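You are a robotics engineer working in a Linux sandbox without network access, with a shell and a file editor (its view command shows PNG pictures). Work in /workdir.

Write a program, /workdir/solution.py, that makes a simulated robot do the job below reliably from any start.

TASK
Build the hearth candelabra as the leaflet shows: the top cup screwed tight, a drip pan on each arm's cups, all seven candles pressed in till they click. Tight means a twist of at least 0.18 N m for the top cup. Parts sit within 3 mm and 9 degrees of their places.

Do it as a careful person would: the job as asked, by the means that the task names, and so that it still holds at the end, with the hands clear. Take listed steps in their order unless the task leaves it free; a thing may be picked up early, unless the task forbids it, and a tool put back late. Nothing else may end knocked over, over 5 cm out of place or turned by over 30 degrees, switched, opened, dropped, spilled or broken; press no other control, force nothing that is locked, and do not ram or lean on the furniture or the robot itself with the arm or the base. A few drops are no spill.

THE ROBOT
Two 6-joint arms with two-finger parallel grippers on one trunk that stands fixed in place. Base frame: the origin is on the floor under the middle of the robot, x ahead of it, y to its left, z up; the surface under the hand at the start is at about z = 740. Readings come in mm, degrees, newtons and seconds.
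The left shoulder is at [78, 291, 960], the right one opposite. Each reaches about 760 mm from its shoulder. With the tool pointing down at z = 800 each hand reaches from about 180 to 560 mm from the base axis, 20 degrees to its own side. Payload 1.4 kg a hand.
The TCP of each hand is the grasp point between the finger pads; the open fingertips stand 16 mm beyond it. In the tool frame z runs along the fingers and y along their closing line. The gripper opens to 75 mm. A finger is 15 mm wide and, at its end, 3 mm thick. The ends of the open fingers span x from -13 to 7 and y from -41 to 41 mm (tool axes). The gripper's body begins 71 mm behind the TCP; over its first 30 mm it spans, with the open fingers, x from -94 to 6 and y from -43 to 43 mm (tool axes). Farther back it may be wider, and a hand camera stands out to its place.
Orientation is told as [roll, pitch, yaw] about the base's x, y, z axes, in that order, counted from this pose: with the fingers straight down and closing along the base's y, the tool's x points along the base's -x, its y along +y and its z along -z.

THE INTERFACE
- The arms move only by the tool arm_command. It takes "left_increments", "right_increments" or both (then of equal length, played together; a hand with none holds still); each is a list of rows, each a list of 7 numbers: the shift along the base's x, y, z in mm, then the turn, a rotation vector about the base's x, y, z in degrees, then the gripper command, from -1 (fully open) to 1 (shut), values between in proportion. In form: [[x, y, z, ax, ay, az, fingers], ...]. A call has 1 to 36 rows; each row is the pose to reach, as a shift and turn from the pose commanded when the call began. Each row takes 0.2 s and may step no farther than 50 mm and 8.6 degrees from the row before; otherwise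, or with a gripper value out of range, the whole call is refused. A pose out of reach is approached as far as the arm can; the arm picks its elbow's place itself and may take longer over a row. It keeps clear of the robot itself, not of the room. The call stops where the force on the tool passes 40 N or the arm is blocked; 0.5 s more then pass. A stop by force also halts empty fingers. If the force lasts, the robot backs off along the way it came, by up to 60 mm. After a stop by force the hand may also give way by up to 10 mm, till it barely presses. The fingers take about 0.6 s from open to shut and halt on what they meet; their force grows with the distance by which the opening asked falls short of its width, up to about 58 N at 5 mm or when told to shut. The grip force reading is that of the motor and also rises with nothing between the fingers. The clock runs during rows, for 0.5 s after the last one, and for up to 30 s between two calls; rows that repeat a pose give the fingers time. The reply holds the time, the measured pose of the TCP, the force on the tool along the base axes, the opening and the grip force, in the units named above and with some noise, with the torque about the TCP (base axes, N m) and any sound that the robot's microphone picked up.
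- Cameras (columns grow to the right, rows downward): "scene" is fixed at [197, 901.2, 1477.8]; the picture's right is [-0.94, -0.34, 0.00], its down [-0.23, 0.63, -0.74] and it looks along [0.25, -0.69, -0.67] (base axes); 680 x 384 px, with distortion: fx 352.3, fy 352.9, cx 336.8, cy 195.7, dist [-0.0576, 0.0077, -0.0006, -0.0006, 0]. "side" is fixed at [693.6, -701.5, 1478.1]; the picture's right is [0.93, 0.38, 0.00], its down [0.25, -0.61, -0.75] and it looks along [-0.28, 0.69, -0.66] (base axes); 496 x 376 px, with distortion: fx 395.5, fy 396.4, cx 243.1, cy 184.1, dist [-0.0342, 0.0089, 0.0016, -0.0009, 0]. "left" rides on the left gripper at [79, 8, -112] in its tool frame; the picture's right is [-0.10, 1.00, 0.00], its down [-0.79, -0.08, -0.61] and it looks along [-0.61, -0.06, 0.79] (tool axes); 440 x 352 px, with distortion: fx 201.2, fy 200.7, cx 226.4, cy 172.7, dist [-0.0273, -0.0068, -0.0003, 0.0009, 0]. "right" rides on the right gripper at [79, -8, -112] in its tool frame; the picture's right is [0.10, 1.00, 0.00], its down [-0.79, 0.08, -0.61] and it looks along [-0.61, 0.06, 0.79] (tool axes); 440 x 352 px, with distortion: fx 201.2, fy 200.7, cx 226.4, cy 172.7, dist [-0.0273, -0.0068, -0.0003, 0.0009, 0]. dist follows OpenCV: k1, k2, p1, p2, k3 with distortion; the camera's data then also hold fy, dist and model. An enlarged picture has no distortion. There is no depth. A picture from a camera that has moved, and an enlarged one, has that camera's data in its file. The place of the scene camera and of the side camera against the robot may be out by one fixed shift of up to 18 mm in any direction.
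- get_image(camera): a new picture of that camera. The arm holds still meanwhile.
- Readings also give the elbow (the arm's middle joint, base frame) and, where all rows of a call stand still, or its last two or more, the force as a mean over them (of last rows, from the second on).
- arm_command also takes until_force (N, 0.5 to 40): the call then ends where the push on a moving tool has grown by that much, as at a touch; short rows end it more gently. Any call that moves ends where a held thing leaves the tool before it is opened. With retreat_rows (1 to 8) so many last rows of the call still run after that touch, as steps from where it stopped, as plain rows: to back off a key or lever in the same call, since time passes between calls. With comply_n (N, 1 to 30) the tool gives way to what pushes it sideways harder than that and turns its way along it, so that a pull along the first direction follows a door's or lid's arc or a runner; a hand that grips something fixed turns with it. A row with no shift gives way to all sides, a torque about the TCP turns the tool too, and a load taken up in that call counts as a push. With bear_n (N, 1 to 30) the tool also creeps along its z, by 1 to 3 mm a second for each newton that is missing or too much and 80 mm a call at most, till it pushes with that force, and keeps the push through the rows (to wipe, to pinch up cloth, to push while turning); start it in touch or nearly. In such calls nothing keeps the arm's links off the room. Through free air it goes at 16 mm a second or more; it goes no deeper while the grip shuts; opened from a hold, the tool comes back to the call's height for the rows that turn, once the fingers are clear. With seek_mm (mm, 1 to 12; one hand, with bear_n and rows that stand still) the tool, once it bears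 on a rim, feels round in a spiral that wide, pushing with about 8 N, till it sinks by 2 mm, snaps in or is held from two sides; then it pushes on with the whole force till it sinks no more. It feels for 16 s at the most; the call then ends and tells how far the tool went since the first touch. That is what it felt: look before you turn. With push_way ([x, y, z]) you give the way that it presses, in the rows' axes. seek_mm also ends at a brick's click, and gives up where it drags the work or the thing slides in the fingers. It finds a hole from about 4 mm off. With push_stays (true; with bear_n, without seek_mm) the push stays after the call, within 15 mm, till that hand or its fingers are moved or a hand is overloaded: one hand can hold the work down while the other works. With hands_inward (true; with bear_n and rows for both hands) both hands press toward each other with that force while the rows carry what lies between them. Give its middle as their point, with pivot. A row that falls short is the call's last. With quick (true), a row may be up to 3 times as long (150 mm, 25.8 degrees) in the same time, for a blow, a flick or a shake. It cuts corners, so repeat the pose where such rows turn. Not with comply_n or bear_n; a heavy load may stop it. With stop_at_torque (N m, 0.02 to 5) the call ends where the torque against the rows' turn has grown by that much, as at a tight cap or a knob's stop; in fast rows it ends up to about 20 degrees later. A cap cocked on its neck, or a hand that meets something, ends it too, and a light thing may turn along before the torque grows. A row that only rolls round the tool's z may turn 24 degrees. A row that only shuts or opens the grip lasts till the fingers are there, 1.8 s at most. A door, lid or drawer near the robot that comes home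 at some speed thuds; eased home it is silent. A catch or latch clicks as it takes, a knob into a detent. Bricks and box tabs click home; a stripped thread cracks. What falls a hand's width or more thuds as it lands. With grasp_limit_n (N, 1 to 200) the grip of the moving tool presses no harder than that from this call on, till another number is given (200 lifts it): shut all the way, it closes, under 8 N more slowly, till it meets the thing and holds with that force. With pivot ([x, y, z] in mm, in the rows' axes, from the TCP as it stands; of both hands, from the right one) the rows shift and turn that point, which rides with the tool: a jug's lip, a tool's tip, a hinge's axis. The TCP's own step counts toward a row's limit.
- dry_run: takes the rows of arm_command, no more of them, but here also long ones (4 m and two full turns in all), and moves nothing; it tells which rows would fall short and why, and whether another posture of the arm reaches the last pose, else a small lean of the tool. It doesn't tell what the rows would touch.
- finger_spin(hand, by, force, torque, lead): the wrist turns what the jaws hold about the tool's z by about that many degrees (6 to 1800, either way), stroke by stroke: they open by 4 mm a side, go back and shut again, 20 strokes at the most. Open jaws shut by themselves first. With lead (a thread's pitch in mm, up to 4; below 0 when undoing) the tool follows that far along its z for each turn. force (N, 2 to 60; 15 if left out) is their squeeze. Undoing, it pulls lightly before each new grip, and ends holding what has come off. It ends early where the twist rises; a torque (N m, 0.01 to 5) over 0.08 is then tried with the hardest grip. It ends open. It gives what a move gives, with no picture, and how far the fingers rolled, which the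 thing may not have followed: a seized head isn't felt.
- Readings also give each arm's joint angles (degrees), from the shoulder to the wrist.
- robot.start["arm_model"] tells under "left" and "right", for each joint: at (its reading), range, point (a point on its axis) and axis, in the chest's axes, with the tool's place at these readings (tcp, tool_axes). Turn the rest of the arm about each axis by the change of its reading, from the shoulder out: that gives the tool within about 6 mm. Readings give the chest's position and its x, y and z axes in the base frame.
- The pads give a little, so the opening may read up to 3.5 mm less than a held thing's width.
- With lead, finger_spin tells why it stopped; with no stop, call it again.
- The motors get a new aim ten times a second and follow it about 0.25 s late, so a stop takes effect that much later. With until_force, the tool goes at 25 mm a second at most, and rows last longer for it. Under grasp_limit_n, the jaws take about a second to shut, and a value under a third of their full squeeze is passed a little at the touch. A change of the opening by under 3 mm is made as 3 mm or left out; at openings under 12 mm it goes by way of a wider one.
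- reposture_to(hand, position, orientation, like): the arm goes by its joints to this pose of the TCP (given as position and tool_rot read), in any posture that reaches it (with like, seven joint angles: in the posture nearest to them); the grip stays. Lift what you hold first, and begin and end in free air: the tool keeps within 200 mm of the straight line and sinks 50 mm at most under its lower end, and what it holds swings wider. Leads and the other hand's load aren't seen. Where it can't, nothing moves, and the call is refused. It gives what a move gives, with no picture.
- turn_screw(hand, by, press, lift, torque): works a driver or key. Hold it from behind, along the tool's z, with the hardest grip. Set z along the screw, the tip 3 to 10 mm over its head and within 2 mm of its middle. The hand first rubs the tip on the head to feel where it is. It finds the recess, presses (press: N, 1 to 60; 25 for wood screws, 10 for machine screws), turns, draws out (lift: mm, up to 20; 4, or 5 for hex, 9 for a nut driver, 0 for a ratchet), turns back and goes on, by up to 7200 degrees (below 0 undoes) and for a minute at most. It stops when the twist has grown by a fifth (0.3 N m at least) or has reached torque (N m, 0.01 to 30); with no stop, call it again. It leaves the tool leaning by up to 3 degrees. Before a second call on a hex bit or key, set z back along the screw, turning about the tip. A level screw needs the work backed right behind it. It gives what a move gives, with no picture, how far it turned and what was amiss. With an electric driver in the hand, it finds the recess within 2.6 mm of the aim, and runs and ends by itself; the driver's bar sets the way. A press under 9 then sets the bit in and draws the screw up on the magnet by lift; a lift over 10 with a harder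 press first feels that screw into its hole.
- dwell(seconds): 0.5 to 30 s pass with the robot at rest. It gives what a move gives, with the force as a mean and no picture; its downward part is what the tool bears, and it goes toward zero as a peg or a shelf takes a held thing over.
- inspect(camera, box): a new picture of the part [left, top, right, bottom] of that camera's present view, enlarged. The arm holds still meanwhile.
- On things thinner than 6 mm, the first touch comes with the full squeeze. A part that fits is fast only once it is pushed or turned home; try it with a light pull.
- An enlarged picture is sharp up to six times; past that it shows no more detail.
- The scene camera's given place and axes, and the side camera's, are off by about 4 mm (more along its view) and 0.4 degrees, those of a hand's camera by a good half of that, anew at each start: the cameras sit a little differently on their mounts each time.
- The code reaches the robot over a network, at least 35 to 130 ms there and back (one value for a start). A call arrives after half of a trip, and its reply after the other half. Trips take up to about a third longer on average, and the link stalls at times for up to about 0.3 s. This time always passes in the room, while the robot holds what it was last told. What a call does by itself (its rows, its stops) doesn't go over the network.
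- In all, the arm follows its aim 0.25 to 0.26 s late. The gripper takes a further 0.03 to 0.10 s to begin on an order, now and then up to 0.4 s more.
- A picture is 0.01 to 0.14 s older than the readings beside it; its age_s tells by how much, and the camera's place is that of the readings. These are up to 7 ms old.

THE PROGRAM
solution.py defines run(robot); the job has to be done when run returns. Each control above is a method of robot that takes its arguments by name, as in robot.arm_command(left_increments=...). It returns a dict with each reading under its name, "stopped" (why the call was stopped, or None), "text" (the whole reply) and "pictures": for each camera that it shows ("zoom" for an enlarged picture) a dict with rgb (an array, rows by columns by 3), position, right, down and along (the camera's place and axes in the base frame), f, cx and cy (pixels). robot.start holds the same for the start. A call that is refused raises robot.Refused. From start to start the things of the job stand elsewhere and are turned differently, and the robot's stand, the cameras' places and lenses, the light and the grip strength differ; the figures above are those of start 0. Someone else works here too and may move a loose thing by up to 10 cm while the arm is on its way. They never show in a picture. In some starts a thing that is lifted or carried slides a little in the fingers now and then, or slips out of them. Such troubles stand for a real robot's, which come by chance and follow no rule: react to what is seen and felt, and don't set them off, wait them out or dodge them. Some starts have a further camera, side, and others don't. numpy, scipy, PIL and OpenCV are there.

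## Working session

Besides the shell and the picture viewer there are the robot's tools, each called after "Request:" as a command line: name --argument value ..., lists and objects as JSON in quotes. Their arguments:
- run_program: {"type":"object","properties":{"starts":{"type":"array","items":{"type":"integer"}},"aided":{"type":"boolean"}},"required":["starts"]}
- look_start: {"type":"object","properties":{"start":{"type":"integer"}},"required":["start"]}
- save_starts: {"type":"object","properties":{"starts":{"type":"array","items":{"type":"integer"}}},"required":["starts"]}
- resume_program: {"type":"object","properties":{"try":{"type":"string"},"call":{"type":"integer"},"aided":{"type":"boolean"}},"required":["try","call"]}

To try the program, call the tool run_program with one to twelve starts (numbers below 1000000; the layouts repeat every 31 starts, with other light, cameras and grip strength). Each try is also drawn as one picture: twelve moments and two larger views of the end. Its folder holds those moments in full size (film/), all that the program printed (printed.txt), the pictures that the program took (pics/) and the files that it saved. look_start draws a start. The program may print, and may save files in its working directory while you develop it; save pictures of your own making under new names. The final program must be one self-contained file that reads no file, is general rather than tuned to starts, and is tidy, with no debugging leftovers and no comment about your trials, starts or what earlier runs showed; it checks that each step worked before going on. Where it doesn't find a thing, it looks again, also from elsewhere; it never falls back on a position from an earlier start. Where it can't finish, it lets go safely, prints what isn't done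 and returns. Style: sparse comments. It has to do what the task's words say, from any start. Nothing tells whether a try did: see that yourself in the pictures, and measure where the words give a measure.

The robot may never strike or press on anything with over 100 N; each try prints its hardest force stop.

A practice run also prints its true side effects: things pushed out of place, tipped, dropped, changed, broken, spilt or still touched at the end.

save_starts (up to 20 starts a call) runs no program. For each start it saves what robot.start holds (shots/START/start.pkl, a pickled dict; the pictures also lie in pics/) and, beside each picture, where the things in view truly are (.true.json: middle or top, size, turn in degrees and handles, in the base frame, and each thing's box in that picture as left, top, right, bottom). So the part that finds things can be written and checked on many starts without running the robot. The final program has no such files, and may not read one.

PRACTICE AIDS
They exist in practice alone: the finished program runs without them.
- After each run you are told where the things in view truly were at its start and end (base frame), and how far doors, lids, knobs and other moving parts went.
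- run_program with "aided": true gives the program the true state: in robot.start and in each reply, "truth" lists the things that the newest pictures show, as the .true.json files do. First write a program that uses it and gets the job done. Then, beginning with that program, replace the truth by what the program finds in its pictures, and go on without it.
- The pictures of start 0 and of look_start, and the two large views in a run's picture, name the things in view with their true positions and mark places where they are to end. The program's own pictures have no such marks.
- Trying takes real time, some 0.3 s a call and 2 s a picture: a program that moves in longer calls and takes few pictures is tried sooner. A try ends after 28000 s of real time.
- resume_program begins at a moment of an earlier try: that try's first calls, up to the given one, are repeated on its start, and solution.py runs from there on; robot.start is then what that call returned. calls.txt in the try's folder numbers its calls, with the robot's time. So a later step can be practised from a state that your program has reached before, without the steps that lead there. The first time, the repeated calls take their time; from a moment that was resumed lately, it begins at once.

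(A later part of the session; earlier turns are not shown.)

View /workdir/tmp/a.png

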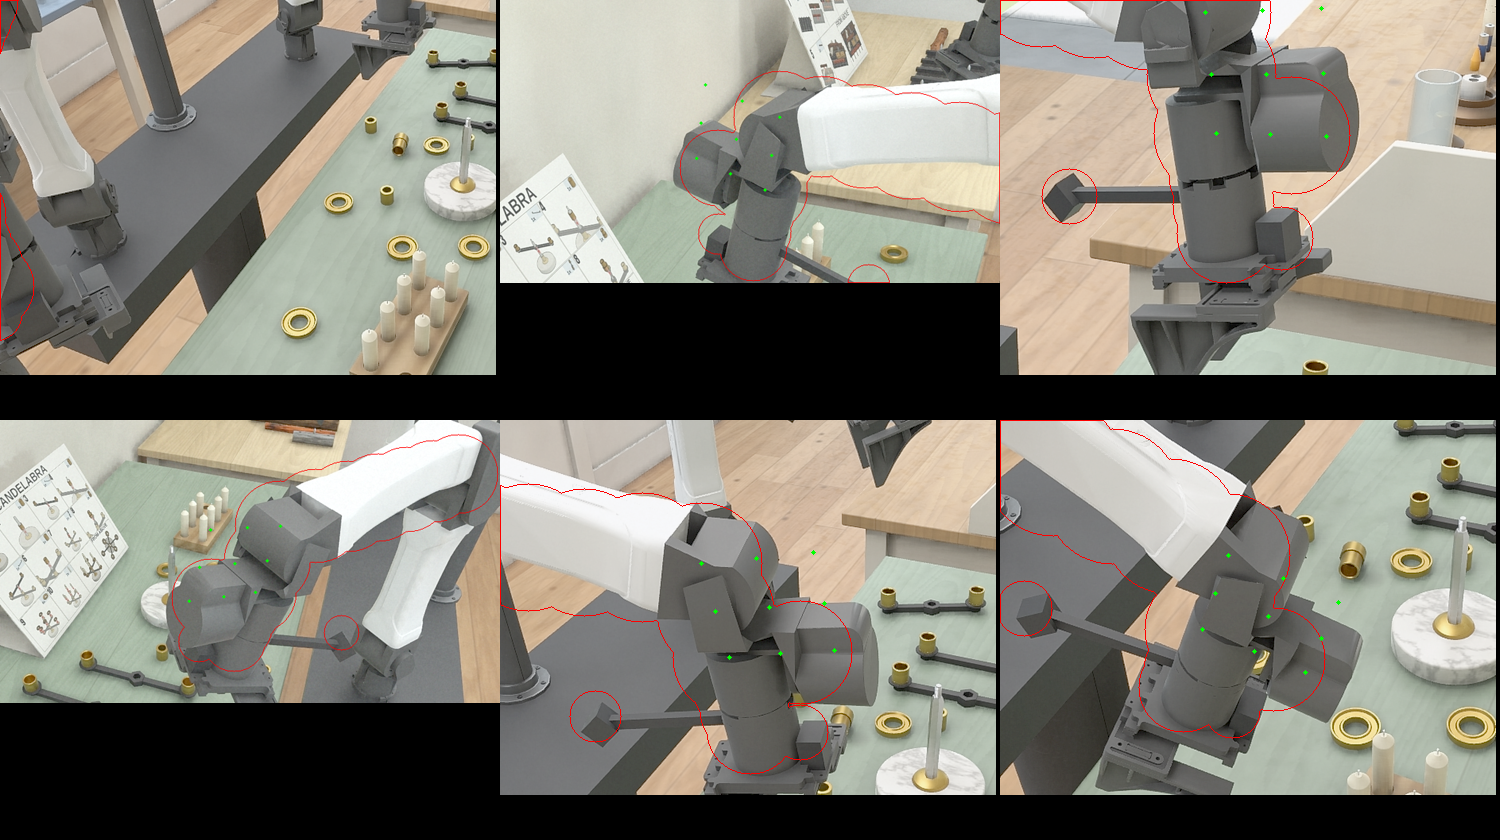

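```bash
cd /workdir && ls && wc -l src/*.py && cat src/f_hand.py
```

```text
__pycache__
build.sh
exp
final.sh
pics
runs
shots
solution.py
src
start0
tmp
   151 src/a_geom.py
   116 src/b_shapes.py
   218 src/c_vision.py
   158 src/d_parts.py
   107 src/e_belief.py
   206 src/f_hand.py
    93 src/g_space.py
   259 src/h_bench.py
   203 src/i_scan.py
   105 src/j_handle.py
   276 src/k_stage.py
   422 src/l_build.py
  2314 total
# ---------------------------------------------------------------- one arm with its gripper and camera

FRICTION = vec(0.42, 1.6, 1.45, 1.6, 1.25, 0.72)
SAG = vec(0, 0.25, 0.15, 0.1, 0, 0)
STIFFNESS = vec(1300, 1300, 1300, 175, 175, 175)
SHAKE = FRICTION * [1, 1, -1, 1, 1, 1]
BIAS_LIMIT = vec(0.25, 0.7, 0.7, 1.0, 1.0, 0.5)
PLAY = vec(0.15, 0.15, 0.15, 0.25, 0.25, 0.25)


class Trouble(Exception):
    """A step did not go as it should."""


def reading(reply, side):
    R = Rotation.from_euler("xyz", reply[side + "_tool_rot"], degrees=True).as_matrix()
    return pose(reply[side + "_position"], R @ TOOL_DOWN)


def swings(first, last, count):
    return np.repeat(np.linspace(first, last, count) * (-1.0) ** np.arange(count), 2)


class Hand:
    """Poses are in the table's frame; `q` holds the joint angles as the motors read them."""

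    def __init__(self, robot, belief, side):
        self.robot, self.belief, self.side = robot, belief, side
        self.offsets, self.play = Offsets(), Offsets()
        self.base, self.camera = Frame(pose(shoulder(side))), Frame(camera_mount(side), self)
        belief.doubt(self.offsets, vec(0.3, 1, 1, 3, 2, 3))
        belief.doubt(self.play, PLAY)
        belief.doubt(self.base, vec(8, 8, 8, 0.6, 0.6, 0.5))
        belief.doubt(self.camera, vec(2.5, 2.5, 2.5, 0.2, 0.2, 0.2))
        self.command = reading(robot.start, side)
        self.q = joints_for(side, self.command)
        self.width, self.opening = robot.start[side + "_gripper_width"], 75.0
        self.held, self.held_width = None, 0.0
        self.bias, self.reply, self.heard = np.zeros(6), robot.start, ""
        self.lens, self.table_tint = robot.start["pictures"][side], None

    # -- geometry

    @property
    def stand(self):
        return self.base.T @ pose(-shoulder(self.side))

    def links(self, q):
        origins, axes, T = links(self.side, q + self.offsets.value + self.play.value)
        stand = self.stand
        return apply(stand, origins), axes @ stand[:3, :3].T, stand @ T

    def joints(self, T):
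        return joints_for(self.side, inv(self.stand) @ T) - self.offsets.value - self.play.value

    @property
    def pose(self):
        return self.links(self.q)[2]

    @property
    def load(self):
        return apply(self.held.T, self.held.kind.skin) if self.held else None

    def spheres(self, q, width, load=None):
        """Spheres (x, y, z, radius) round the gripper, wrist and forearm, and round points held in the tool frame."""
        origins, axes, T = self.links(q)
        own = gripper_spheres(self.side, round(width))
        if load is not None:
            own = np.r_[own, np.c_[load, np.zeros(len(load))]]
        arm = np.r_[[(0, 0, 0, 0, 1, 0)] * 2, [(0, 0, 0, 1 - k, k, 0) for k in (0, 0.5, 1)],
                    [(0, 0, 1 - k, k, 0, 0) for k in np.arange(6) / 6]] @ origins
        arm[..., :2, :] += axes[..., 4:5, :] * [[25], [55]]
        centres = np.concatenate([apply(T, own[:, :3]), arm], -2)
        radii = np.r_[own[:, 3], [38] * 2, [42] * 3, [45] * 6]
        return np.concatenate([centres, np.broadcast_to(radii[:, None], centres.shape[:-1] + (1,))], -1)

    def errors(self, point):
        joints = twists(*self.links(self.q)[:2], point)
        return [(self.offsets, joints), (self.play, joints)] + self.base.errors(point)

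    # -- calls

    def call(self, control, **arguments):
        reply = getattr(self.robot, control)(**arguments)
        self.heard += str(reply.get("heard") or "")
        return reply

    def take(self, reply):
        self.reply, self.width = reply, reply[self.side + "_gripper_width"]
        q = joints_for(self.side, reading(reply, self.side))
        keep = np.exp(-np.abs(q - self.q) / 8 - np.minimum(np.abs(q - self.q), 0.3))
        self.play.value = self.play.value * keep
        self.belief.doubt(self.play, PLAY * np.sqrt(1 - keep ** 2), keep)
        self.q = q
        fell_short = "out of reach" in reply["text"]
        if reply["stopped"] or fell_short:
            self.command = reading(reply, self.side)
        if self.dropped:
            raise Trouble(f"the {self.held.kind.name} slipped out of the fingers")
        if fell_short:
            self.resync()
            raise Trouble(f"the {self.side} arm is at the end of its reach")

    @property
    def dropped(self):
        return self.held is not None and self.width < self.held_width / 2

    def droop(self, q, weight):
        """How far the joints give to a downward load at the tool."""
        origins, axes, T = links(self.side, q)
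        return -weight * np.cross(axes, T[..., None, :3, 3] - origins)[..., 2] / STIFFNESS

    def send(self, aims, push=0.0, **options):
        """Plays joint aims as rows, allowing for the load and a downward push; False where they stop at a torque."""
        weight = (self.held.kind.weight if self.held else 0.0) - push
        aims = np.clip([q - SAG - self.bias - self.droop(q, weight) for q in aims], *JOINT_RANGE.T)
        poses = list(links(self.side, aims)[2])
        while poses:
            rows, start, last = [], self.command, self.command
            while poses and len(rows) < 36 and (not rows or np.linalg.norm(rows[-1][3:6]) < 150):
                step = twist_to(last, np.zeros(3), poses[0])
                excess = max(np.linalg.norm(step[:3]) / 100, np.linalg.norm(step[3:]) / 20)
                last = displaced(last, np.zeros(3), step / excess) if excess > 1 else poses.pop(0)
                rows.append([*map(float, twist_to(start, np.zeros(3), last)), 1 - self.opening / 37.5])
            reply = self.call("arm_command", **{self.side + "_increments": rows}, quick=True, **options)
            self.command = last
            self.take(reply)
            if reply["stopped"] and "stop_at_torque" in options:
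                return False
            if reply["stopped"]:
                raise Trouble(f"the {self.side} arm was stopped: {reply['stopped']}")
        return True

    def resync(self):
        """Restates the commanded pose, which a row that fell short changes without notice."""
        angles = Rotation.from_matrix(self.command[:3, :3] @ TOOL_DOWN).as_euler("xyz", degrees=True)
        with contextlib.suppress(self.robot.Refused):
            self.take(self.call("reposture_to", hand=self.side, position=self.command[:3, 3].tolist(),
                                orientation=angles.tolist(), like=self.reply[self.side + "_joint angles"]))

    def follow(self, path, rest=2, **options):
        """Runs along joint positions, leading each joint by its friction."""
        path = np.array([self.q, *path])
        lead = 0.82 * FRICTION * np.clip(np.diff(path, axis=0) / 0.02, -1, 1)
        aims = list(path[1:] + lead)
        return self.send(aims + [aims[-1]] * rest + [path[-1]], **options)

    def line(self, T, step=8.0):
        """Joint positions along the straight way to a pose, as far as the arm reaches."""
        start = self.pose
        shift, spin = T[:3, 3] - start[:3, 3], rotvec_of(T[:3, :3] @ start[:3, :3].T)
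        count = int(max(np.linalg.norm(shift), 3 * np.linalg.norm(spin)) / step) + 1
        path = (self.joints(pose(start[:3, 3] + k * shift, turn(k * spin) @ start[:3, :3]))
                for k in np.arange(1, count + 1) / count)
        return list(itertools.takewhile(lambda q: joint_margin(q) > -0.5, path)) or [self.q]

    def slide(self, T, step=8.0, **options):
        return self.follow(self.line(T, step), **options)

    def settle(self, T, tolerance=1.0, tries=3, vigour=1.4):
        """Shakes the joints loose round a pose, ever less, so that friction leaves them close to it."""
        for _ in range(tries):
            q = self.joints(T)
            if joint_margin(q) < -0.5:
                raise Trouble("a pose is out of reach")
            self.send([q + k * SHAKE for k in swings(vigour, 0.6, 8)] + [q])
            self.bias = np.clip(self.bias + 0.5 * (self.q - q), -BIAS_LIMIT, BIAS_LIMIT)
            if apart(self.pose, T) < tolerance:
                break

    def reach(self, T, tolerance, step=8.0):
        self.slide(T, step)
        if tolerance < apart(self.pose, T) < 22:
            self.settle(T, tolerance, 2)
        if apart(self.pose, T) > 15:
            raise Trouble("something is in the hand's way")

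    def fingers(self, opening, **options):
        self.opening = float(np.clip(opening, 0, 75))
        rows = [[0, 0, 0, 0, 0, 0, 1 - self.opening / 37.5]] * 3
        self.take(self.call("arm_command", **{self.side + "_increments": rows}, **options))

    # -- pictures

    def view(self):
        return self.placed(self.call("get_image", camera=self.side)["pictures"][self.side])

    def zoom(self, points, margin):
        """An enlarged picture round some points, or None where they are out of view."""
        p = apply(inv(self.camera.pose), points)
        size = vec(*np.shape(self.lens["rgb"])[1::-1])
        uv = vec(self.lens["cx"], self.lens["cy"]) + self.lens["f"] * p[:, :2] / np.maximum(p[:, 2:], 1)
        inside = (p[:, 2] > 20) & ((uv > 0) & (uv < size)).all(1)
        if inside.mean() < 0.3:
            return None
        p, uv = p[inside], uv[inside]
        middle, room = (uv.min(0) + uv.max(0)) / 2, np.ptp(uv, axis=0) + 2 * margin * self.lens["f"] / p[:, 2].mean()
        room = size * np.clip((room / size).max(), 1 / 6, 0.995)
        corner = np.clip(middle - room / 2, 0, size - room - 0.5)
        reply = self.call("inspect", camera=self.side, box=[float(v) for v in (*corner, *(corner + room))])
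        return self.placed(reply["pictures"]["zoom"])

    def placed(self, data):
        pic = Picture(data)
        pic.T = self.camera.pose
        return pic
```

```bash
cd /workdir && cat src/j_handle.py
```

```text
# ---------------------------------------------------------------- taking and putting down

def unsettled(thing):
    """The doubts to allow when a thing isn't quite where it is expected; a round one can't show the foot's turn."""
    root = thing.root
    if root.kind is FOOT and thing.kind not in ARMS:
        return {root: SHIFTED * [1, 1, 0, 0, 0, 0]}
    return {root: JOLTED if root.kind.round else SHIFTED}


def approach(bench, hand, thing, T, rise, opening):
    """Brings a hand over the pose in which it is to take a thing, and looks closely at that from there."""
    thing.tries.append((hand, T[:3, :3]))
    bench.park(bench.other(hand))
    hand.opening = opening
    bench.travel(hand, raised(T, rise))
    bench.belief.doubt(thing.root, ON_TABLE * [0.2, 0.2, 0, 0, 0, 0.3], 1.0)
    if not bench.measure(hand, thing, unsettled(thing)):
        if thing.seat is None and not any(t.seat for t in bench.things if t.root is thing):
            bench.forget(thing)
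        raise Trouble(f"the {thing.kind.name} isn't where it was")


def grip(bench, thing, plan):
    hand, width, name = plan.hand, plan.grasp.width, thing.kind.name
    hold, rise = inv(thing.pose @ plan.spin) @ plan.take, hover_over(thing, plan.take)
    approach(bench, hand, thing, plan.take, rise, width + plan.grasp.room)
    T = thing.pose @ plan.spin @ hold
    if apart(T, plan.take) > 12 or np.linalg.norm(twist_to(T, np.zeros(3), plan.take)[3:]) > 8:
        raise Trouble(f"the {name} has moved")
    hand.reach(raised(T, rise - 8), 3)
    hand.reach(T, 2, 4)
    if hand.pose[2, 3] > T[2, 3] + 3:
        hand.slide(raised(T, -2), 2)
    hand.fingers(0, grasp_limit_n=200)
    if not width - 5 < hand.width < width + 3:
        hand.fingers(width + plan.grasp.room)
        raise Trouble(f"the {name} isn't in the fingers")
    thing.origin = None if thing.parent else thing.pose
    bench.attach(thing, thing.pose @ plan.spin, hand, IN_HAND)
    thing.T[1, 3] -= apply(thing.T, thing.kind.middle)[1]
    hand.held, hand.held_width, hand.heard = thing, width, ""


def pick(bench, thing, plan):
    grip(bench, thing, plan)
    thing.seat = None
    plan.hand.slide(raised(plan.hand.pose, 40), 5)
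    bench.measure(plan.hand, thing, {thing: SLID})


def carry(bench, hand, target):
    """Takes the held thing to hover over the place that suits the hand best, and gives that place."""
    thing = hand.held
    merits = bench.puts(hand, target, inv(thing.T), hand.held_width, bench.space())
    if merits.max() == -np.inf:
        raise Trouble(f"the {thing.kind.name} can't be put down as it is held")
    place = target.places[merits.argmax()]
    bench.travel(hand, target.frame @ at_height(place, target.hover) @ inv(thing.T))
    return place


def look_at_held(bench, hand):
    """Measures how the held thing sits now: it may have slid in the fingers, or swung between them."""
    thing = hand.held
    bench.belief.doubt(thing, IN_HAND / 3, 1.0)
    return bench.measure(hand, thing, {thing: SLID}, least=0.55) or bench.measure(hand, thing, {thing: SWUNG})


def let_go(bench, hand, T, parent=None, sigma=ON_TABLE):
    thing, hand.held = hand.held, None
    bench.attach(thing, T, parent, sigma)
    hand.send([hand.q] * 3)
    hand.fingers(hand.held_width + FINGER_ROOM)


def set_down(bench, hand, target):
    thing = hand.held
    place = carry(bench, hand, target)
    look_at_held(bench, hand)
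    hand.reach(raised(place, 12) @ inv(thing.T), 2.5)
    down = raised(place, -1.5) @ inv(thing.T)
    down = raised(down, max(lacking(hand, down, hand.width) - 3, 0))
    hand.slide(down, 3)
    if apart(hand.pose, down) > 3:
        hand.settle(down, 3, 2)
    let_go(bench, hand, resting(thing.kind, thing.pose))
    leave(bench, hand, thing)


def leave(bench, hand, thing):
    hand.slide(raised(hand.pose, hover_over(thing, hand.pose)))
    if not bench.measure(hand, thing, unsettled(thing)):
        bench.forget(thing)
        raise Trouble(f"the {thing.kind.name} isn't where it was put")


def move(bench, thing, target):
    plan = bench.plan(thing, target)
    if plan is None:
        raise Trouble(f"the {thing.kind.name} can't be moved")
    say("MOVE", thing.kind.name, thing.middle, "to", target.places[0, :3, 3], plan.hand.side, plan.merit, plan.grasp.cost)
    pick(bench, thing, plan)
    set_down(bench, plan.hand, target)
    thing.tries.clear()
```

```bash
cd /workdir && cat tmp/wristshow.py; cat exp/wrist.py; cat exp/few.py; cat exp/dev_base.py; cat build.sh final.sh
```

```text
import pickle,glob,sys,numpy as np,cv2
from PIL import Image
g={'__name__':'sol'}; exec(compile(open('/workdir/solution.py').read(),'solution.py','exec'),g)
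out=pickle.load(open(sorted(glob.glob('/workdir/runs/*/wrist.pkl'))[-1],'rb'))
class R: start=pickle.load(open('/workdir/shots/0/start.pkl','rb'))
b=g['Bench'](R); S=Image.new('RGB',(1500,840))
for i,(side,q,d) in enumerate(out):
    h=next(h for h in b.hands if h.side==side); pic=g['Picture'](d); im=np.ascontiguousarray(np.array(d['rgb'],np.uint8)); im=(255*(im/255.)**.6).astype(np.uint8); m=np.zeros(im.shape[:2],np.uint8)
    for s in h.spheres(q,75):
        if s[3]>20: cv2.circle(m,tuple(int(v) for v in pic.project(s[:3])),int(s[3]*pic.scale(s[:3])),1,-1)
    cv2.drawContours(im,cv2.findContours(m,cv2.RETR_LIST,cv2.CHAIN_APPROX_NONE)[0],-1,(255,0,0),1)
    o,a,T=h.links(q); up=(o[3]-o[4])/74
    for u in(0,40,80):
        for v in(0,37,74): cv2.circle(im,tuple(int(x) for x in pic.project(o[4]+u*a[4]+v*up)),2,(0,255,0),-1)
    t=Image.fromarray(im); t.thumbnail((500,420)); S.paste(t,(i%3*500,i//3*420))
S.save('/workdir/tmp/a.png')
def main(robot):
    b=Bench(robot); L,Rt=b.hands
    for h in b.hands: b.calibrate(h)
    out=[]
    def shots(h,viewers):
        for cam in viewers:
            o=links(h.side,h.q)[0]; P=(o[3]+o[4])/2+25*links(h.side,h.q)[1][4]
            pic=Picture(robot.get_image(camera=cam)['pictures'][cam]); u=pic.project(P); s=130*pic.scale(P); H,W=pic.rgb.shape[:2] if hasattr(pic,'rgb') else np.shape(robot.start['pictures'][cam]['rgb'])[:2]
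            box=[max(u[0]-s*1.2,0),max(u[1]-s,0),min(u[0]+s*1.2,W-1),min(u[1]+s,H-1)]
            out.append((h.side,h.q.copy(),robot.inspect(camera=cam,box=[float(v) for v in box])['pictures']['zoom']))
    b.park(Rt); shots(Rt,['side'])
    b.travel(L,tool_pose((400,230,965),-8,10)); shots(L,['scene','side'])
    b.park(L); shots(L,['scene'])
    b.travel(Rt,tool_pose((400,-230,965),8,10)); shots(Rt,['side'])
    b.travel(Rt,tool_pose((300,-260,880),8,-20)); shots(Rt,['side'])
    pickle.dump(out,open('wrist.pkl','wb'))
def main(robot):
    globals()['MOST_STEPS']=5
    job(robot)
import pickle, traceback, time, io, os
import warnings; warnings.simplefilter('ignore')
np.set_printoptions(precision=2, suppress=True, linewidth=170)
class Rec:
    """Logs calls."""
    def __init__(s, robot):
        s.r=robot; s.start=robot.start; s.Refused=robot.Refused; s.calls=[]; s.notes=[]; s.n=0; s.truth=robot.start.get('truth'); s.fits=[]; s.t=robot.start.get('t',0)
    def __getattr__(s, name):
        if name.startswith('__'): raise AttributeError(name)
        def call(**k):
            s.n+=1
            r=getattr(s.r,name)(**k)
            if r.get('truth'): s.truth=r['truth']
            s.t=r.get('t',s.t)
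            s.calls.append((s.n,name,k,{a:({c:{x:y for x,y in p.items() if x!='rgb'} for c,p in b.items()} if a=='pictures' and b else b) for a,b in r.items()}))
            if r.get('stopped'): say('STOP',name,r['stopped'])
            snd=[l for l in r.get('text','').split('\n') if 'sound' in l.lower() or 'heard' in l.lower()]
            if snd: say('SOUND',snd)
            return r
        return call
REC=None
def say(*a):
    REC.notes.append(f'[{REC.n} {REC.t:.0f}s] '+' '.join(('%.2f'%x if isinstance(x,float) else str(x)) for x in a))
_locate=locate
def locate(pic,solids,T,pivot,spread,blockers=(),is_round=False,reach=np.inf):
    f=_locate(pic,solids,T,pivot,spread,blockers,is_round,reach)
    name=next((k.name for k in globals().values() if isinstance(k,Kind) and k.solids is solids),None) or next((k.name+'*'*(k.core.solids is solids) for k in ARMS if k.solids is solids or k.core.solids is solids),'gripper')
    d=twist_to(T,pivot,f.T)
    if reach==np.inf: say('  fit',name,'sup %.2f n %d'%(f.support,f.count),'d',d.round(1),'sd',np.sqrt(spread.diagonal()).round(1))
    REC.fits.append(dict(n=REC.n,name=name,cam=pic.T.copy(),T0=T.copy(),T=f.T.copy(),support=f.support,pivot=pivot,spread=spread,blockers=[(next((k.name for k in KINDS_ALL if k.solids is s),None) or ('g',round(2*abs(s[1].corners[0,1]))),w.copy()) for s,w in blockers if s is not PLATE[0]]))
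    return f
KINDS_ALL=[k for k in list(globals().values()) if isinstance(k,Kind)]+ARMS
_upd=Belief.update
def upd(s,*a,**k):
    ok=_upd(s,*a,**k)
    if not ok: say('  GATED')
    return ok
Belief.update=upd
class Pk(pickle.Pickler):
    def persistent_id(s,o):
        if isinstance(o,Rec): return 'robot'
        if isinstance(o,Kind): return 'kind:'+o.name
        if isinstance(o,Seat): return 'seat:%d'%[x is o for x in SEATS].index(True)
        if isinstance(o,type) and o.__name__ in globals() and globals()[o.__name__] is o and o.__module__==Kind.__module__: return 'class:'+o.__name__
    def reducer_override(s,o):
        if type(o).__module__==Kind.__module__ and not isinstance(o,type) and hasattr(o,'__dict__') and not callable(o):
            return object.__new__,(type(o),),o.__dict__
        return NotImplemented
class Upk(pickle.Unpickler):
    def persistent_load(s,k):
        if k=='robot': return REC
        if k.startswith('seat:'): return SEATS[int(k[5:])]
        if k.startswith('kind:'): return next(x for x in KINDS_ALL if x.name==k[5:])
        return globals()[k[6:]]
def snap(b,tag=''):
    with open(f'snap_{REC.n}.pkl','wb') as f: Pk(f).dump(b)
    say('SNAP',REC.n,tag)
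def unsnap(path):
    b=Upk(open(path,'rb')).load(); REC.n=int(path.split('_')[-1][:-4]); return b
def from_truth(b,start):
    import json,glob
    seen={}
    for f in glob.glob(f'/workdir/shots/{start%31}/pics/*.true.json'):
        for t in json.load(open(f))['things']: seen[(t['name'],tuple(t['centre']))]=t
    K={'candelabra foot':FOOT,'brass sleeve':SLEEVE,'drip pan':PAN,'top cup':CUP,'long iron arm':ARMS[0],'medium iron arm':ARMS[1],'short iron arm':ARMS[2]}
    cs=[]
    for t in seen.values():
        x,y,z=t['centre']; R=about('z',t['yaw'])
        if t['name']=='top cup': R=R@about('y',90); b.add(CUP,pose(vec(x,y,TABLE+15.7)-R[:,2]*20.5,R))
        elif t['name'] in K: b.add(K[t['name']],pose((x,y,TABLE),R))
        elif t['name']=='dinner candle': cs.append((vec(x,y,TABLE),R))
    p,R=max(cs,key=lambda c:c[0][1]); rack=b.add(RACK,pose(p,R)@pose((78,26,0)))
    e=pickle.load(open('/workdir/tmp/edges.pkl','rb'))[start%31]; b.table_edges=np.array([[-1,0,e[0]+3],[0,-1,e[1]+10],[0,1,-e[2]+10]],float)
    for h in RACK_HOLES[:7]: b.add(CANDLE,rack.T@pose(h),rack,SEATED)
def of(b,kind): return [t for t in b.things if t.kind is kind]
def err(h,T): return twist_to(T,np.zeros(3),h.pose).round(1)
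def force(h): return np.array(h.reply[h.side+'_contact_force'])
def truth(name): return [(t['centre'],t['yaw'],t['tilt']) for t in REC.truth if t['name']==name] if isinstance(REC.truth,list) else [(t['centre'],t['yaw'],t['tilt']) for t in REC.truth['things'] if t['name']==name]
job=run
def main(robot): job(robot)
def run(robot):
    global REC
    REC=Rec(robot); t0=time.time()
    try: main(REC)
    except Exception: say(traceback.format_exc()[-900:]); print(REC.notes[-1][-500:])
    finally:
        open('notes.txt','w').write('\n'.join(REC.notes)+'\n'); pickle.dump((REC.calls,REC.fits),open('log.pkl','wb')); print('calls',REC.n,'real',int(time.time()-t0),'cpu',int(time.process_time()))

def at(b,kind,x,y): return min(of(b,kind),key=lambda t:np.hypot(t.middle[0]-x,t.middle[1]-y))
def shot(robot,name=None,P=None,span=110,cam='side',start=0):
    if P is None: robot.get_image(camera=cam)
    else:
        pic=Picture(pickle.load(open(f'/workdir/shots/{start}/start.pkl','rb'))['pictures'][cam]); u=pic.project(np.array(P,float)); s=span*pic.scale(np.array(P,float))
        robot.inspect(camera=cam,box=[float(v) for v in (u[0]-s,u[1]-s*.75,u[0]+s,u[1]+s*.75)])
    if name: say('TRUTH',name,truth(name))
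def traced(cls,*names):
    for name in names:
        def wrap_(f,name=name):
            def g(s,*a,**k):
                r=f(s,*a,**k)
                T=next((x for x in a if isinstance(x,np.ndarray) and x.shape==(4,4)),None); h=s if isinstance(s,Hand) else next((x for x in a if isinstance(x,Hand)),None)
                say('   ',name,h.side[0] if h else '',*([T[:3,3].round(0),'err',err(h,T),'F',force(h).round(0)] if T is not None and h else [x for x in a if isinstance(x,(int,float))]),*(['w',h.width] if name=='fingers' else []))
                return r
            return g
        setattr(cls,name,wrap_(getattr(cls,name)))
traced(Hand,"slide","settle","fingers","resync"); traced(Bench,'travel')
#!/bin/bash
# usage: build.sh files...
cd /workdir; python3 - "$@" <<'P'
import sys
open('solution.py','w').write('\n\n'.join(open(f).read().strip('\n')+'\n' for f in sys.argv[1:]))
P
python3 -m py_compile solution.py
#!/bin/bash
# writes the final program (no say/snap lines) to the file given, default solution.py
cd /workdir; python3 - "${1:-solution.py}" <<'P'
import sys,glob,re,ast,collections
src='\n\n'.join(open(f).read().strip('\n')+'\n' for f in sorted(glob.glob('src/*.py')))
out=''.join(l for l in src.splitlines(True) if not re.match(r'\s*(say|snap)\(',l))
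tree=ast.parse(out); open(sys.argv[1],'w').write(out)
assert not re.search(r'\b(say|snap|traceback|open|pickle)\b[(.]',out)
loads=collections.Counter(n.id for n in ast.walk(tree) if isinstance(n,ast.Name) and isinstance(n.ctx,ast.Load))
attrs=collections.Counter(n.attr for n in ast.walk(tree) if isinstance(n,ast.Attribute) and isinstance(n.ctx,ast.Load))
for n in tree.body:
    names=[n.name] if isinstance(n,(ast.FunctionDef,ast.ClassDef)) else [a.asname or a.name for a in n.names] if isinstance(n,(ast.Import,ast.ImportFrom)) else [x.id for x in ast.walk(n) if isinstance(x,ast.Name) and isinstance(x.ctx,ast.Store)]
    for x in names:
        if not loads[x] and x!='run': print('unused global',x)
for n in ast.walk(tree):
    if isinstance(n,ast.ClassDef):
        for m in n.body:
            if isinstance(m,ast.FunctionDef) and not attrs[m.name] and not m.name.startswith('__'): print('unused method',m.name)
    if isinstance(n,ast.Attribute) and isinstance(n.ctx,ast.Store) and not attrs[n.attr]: print('unused attr',n.attr)
    if isinstance(n,ast.FunctionDef):
        ld={x.id for x in ast.walk(n) if isinstance(x,ast.Name) and isinstance(x.ctx,ast.Load)}
        for x in {x.id for x in ast.walk(n) if isinstance(x,ast.Name) and isinstance(x.ctx,ast.Store)}|{a.arg for a in n.args.args}:
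            if x not in ld and x not in('_','self'): print('unused local',n.name,x)
L=out.splitlines()
print(len(L),'lines;',sum(len(l)>120 for l in L),'over 120; longest',max(map(len,L)),'; comments',sum(l.strip().startswith('#') for l in L))
for i,l in enumerate(L):
    if len(l)>120: print(i+1,len(l),l.strip()[:150])
P
```

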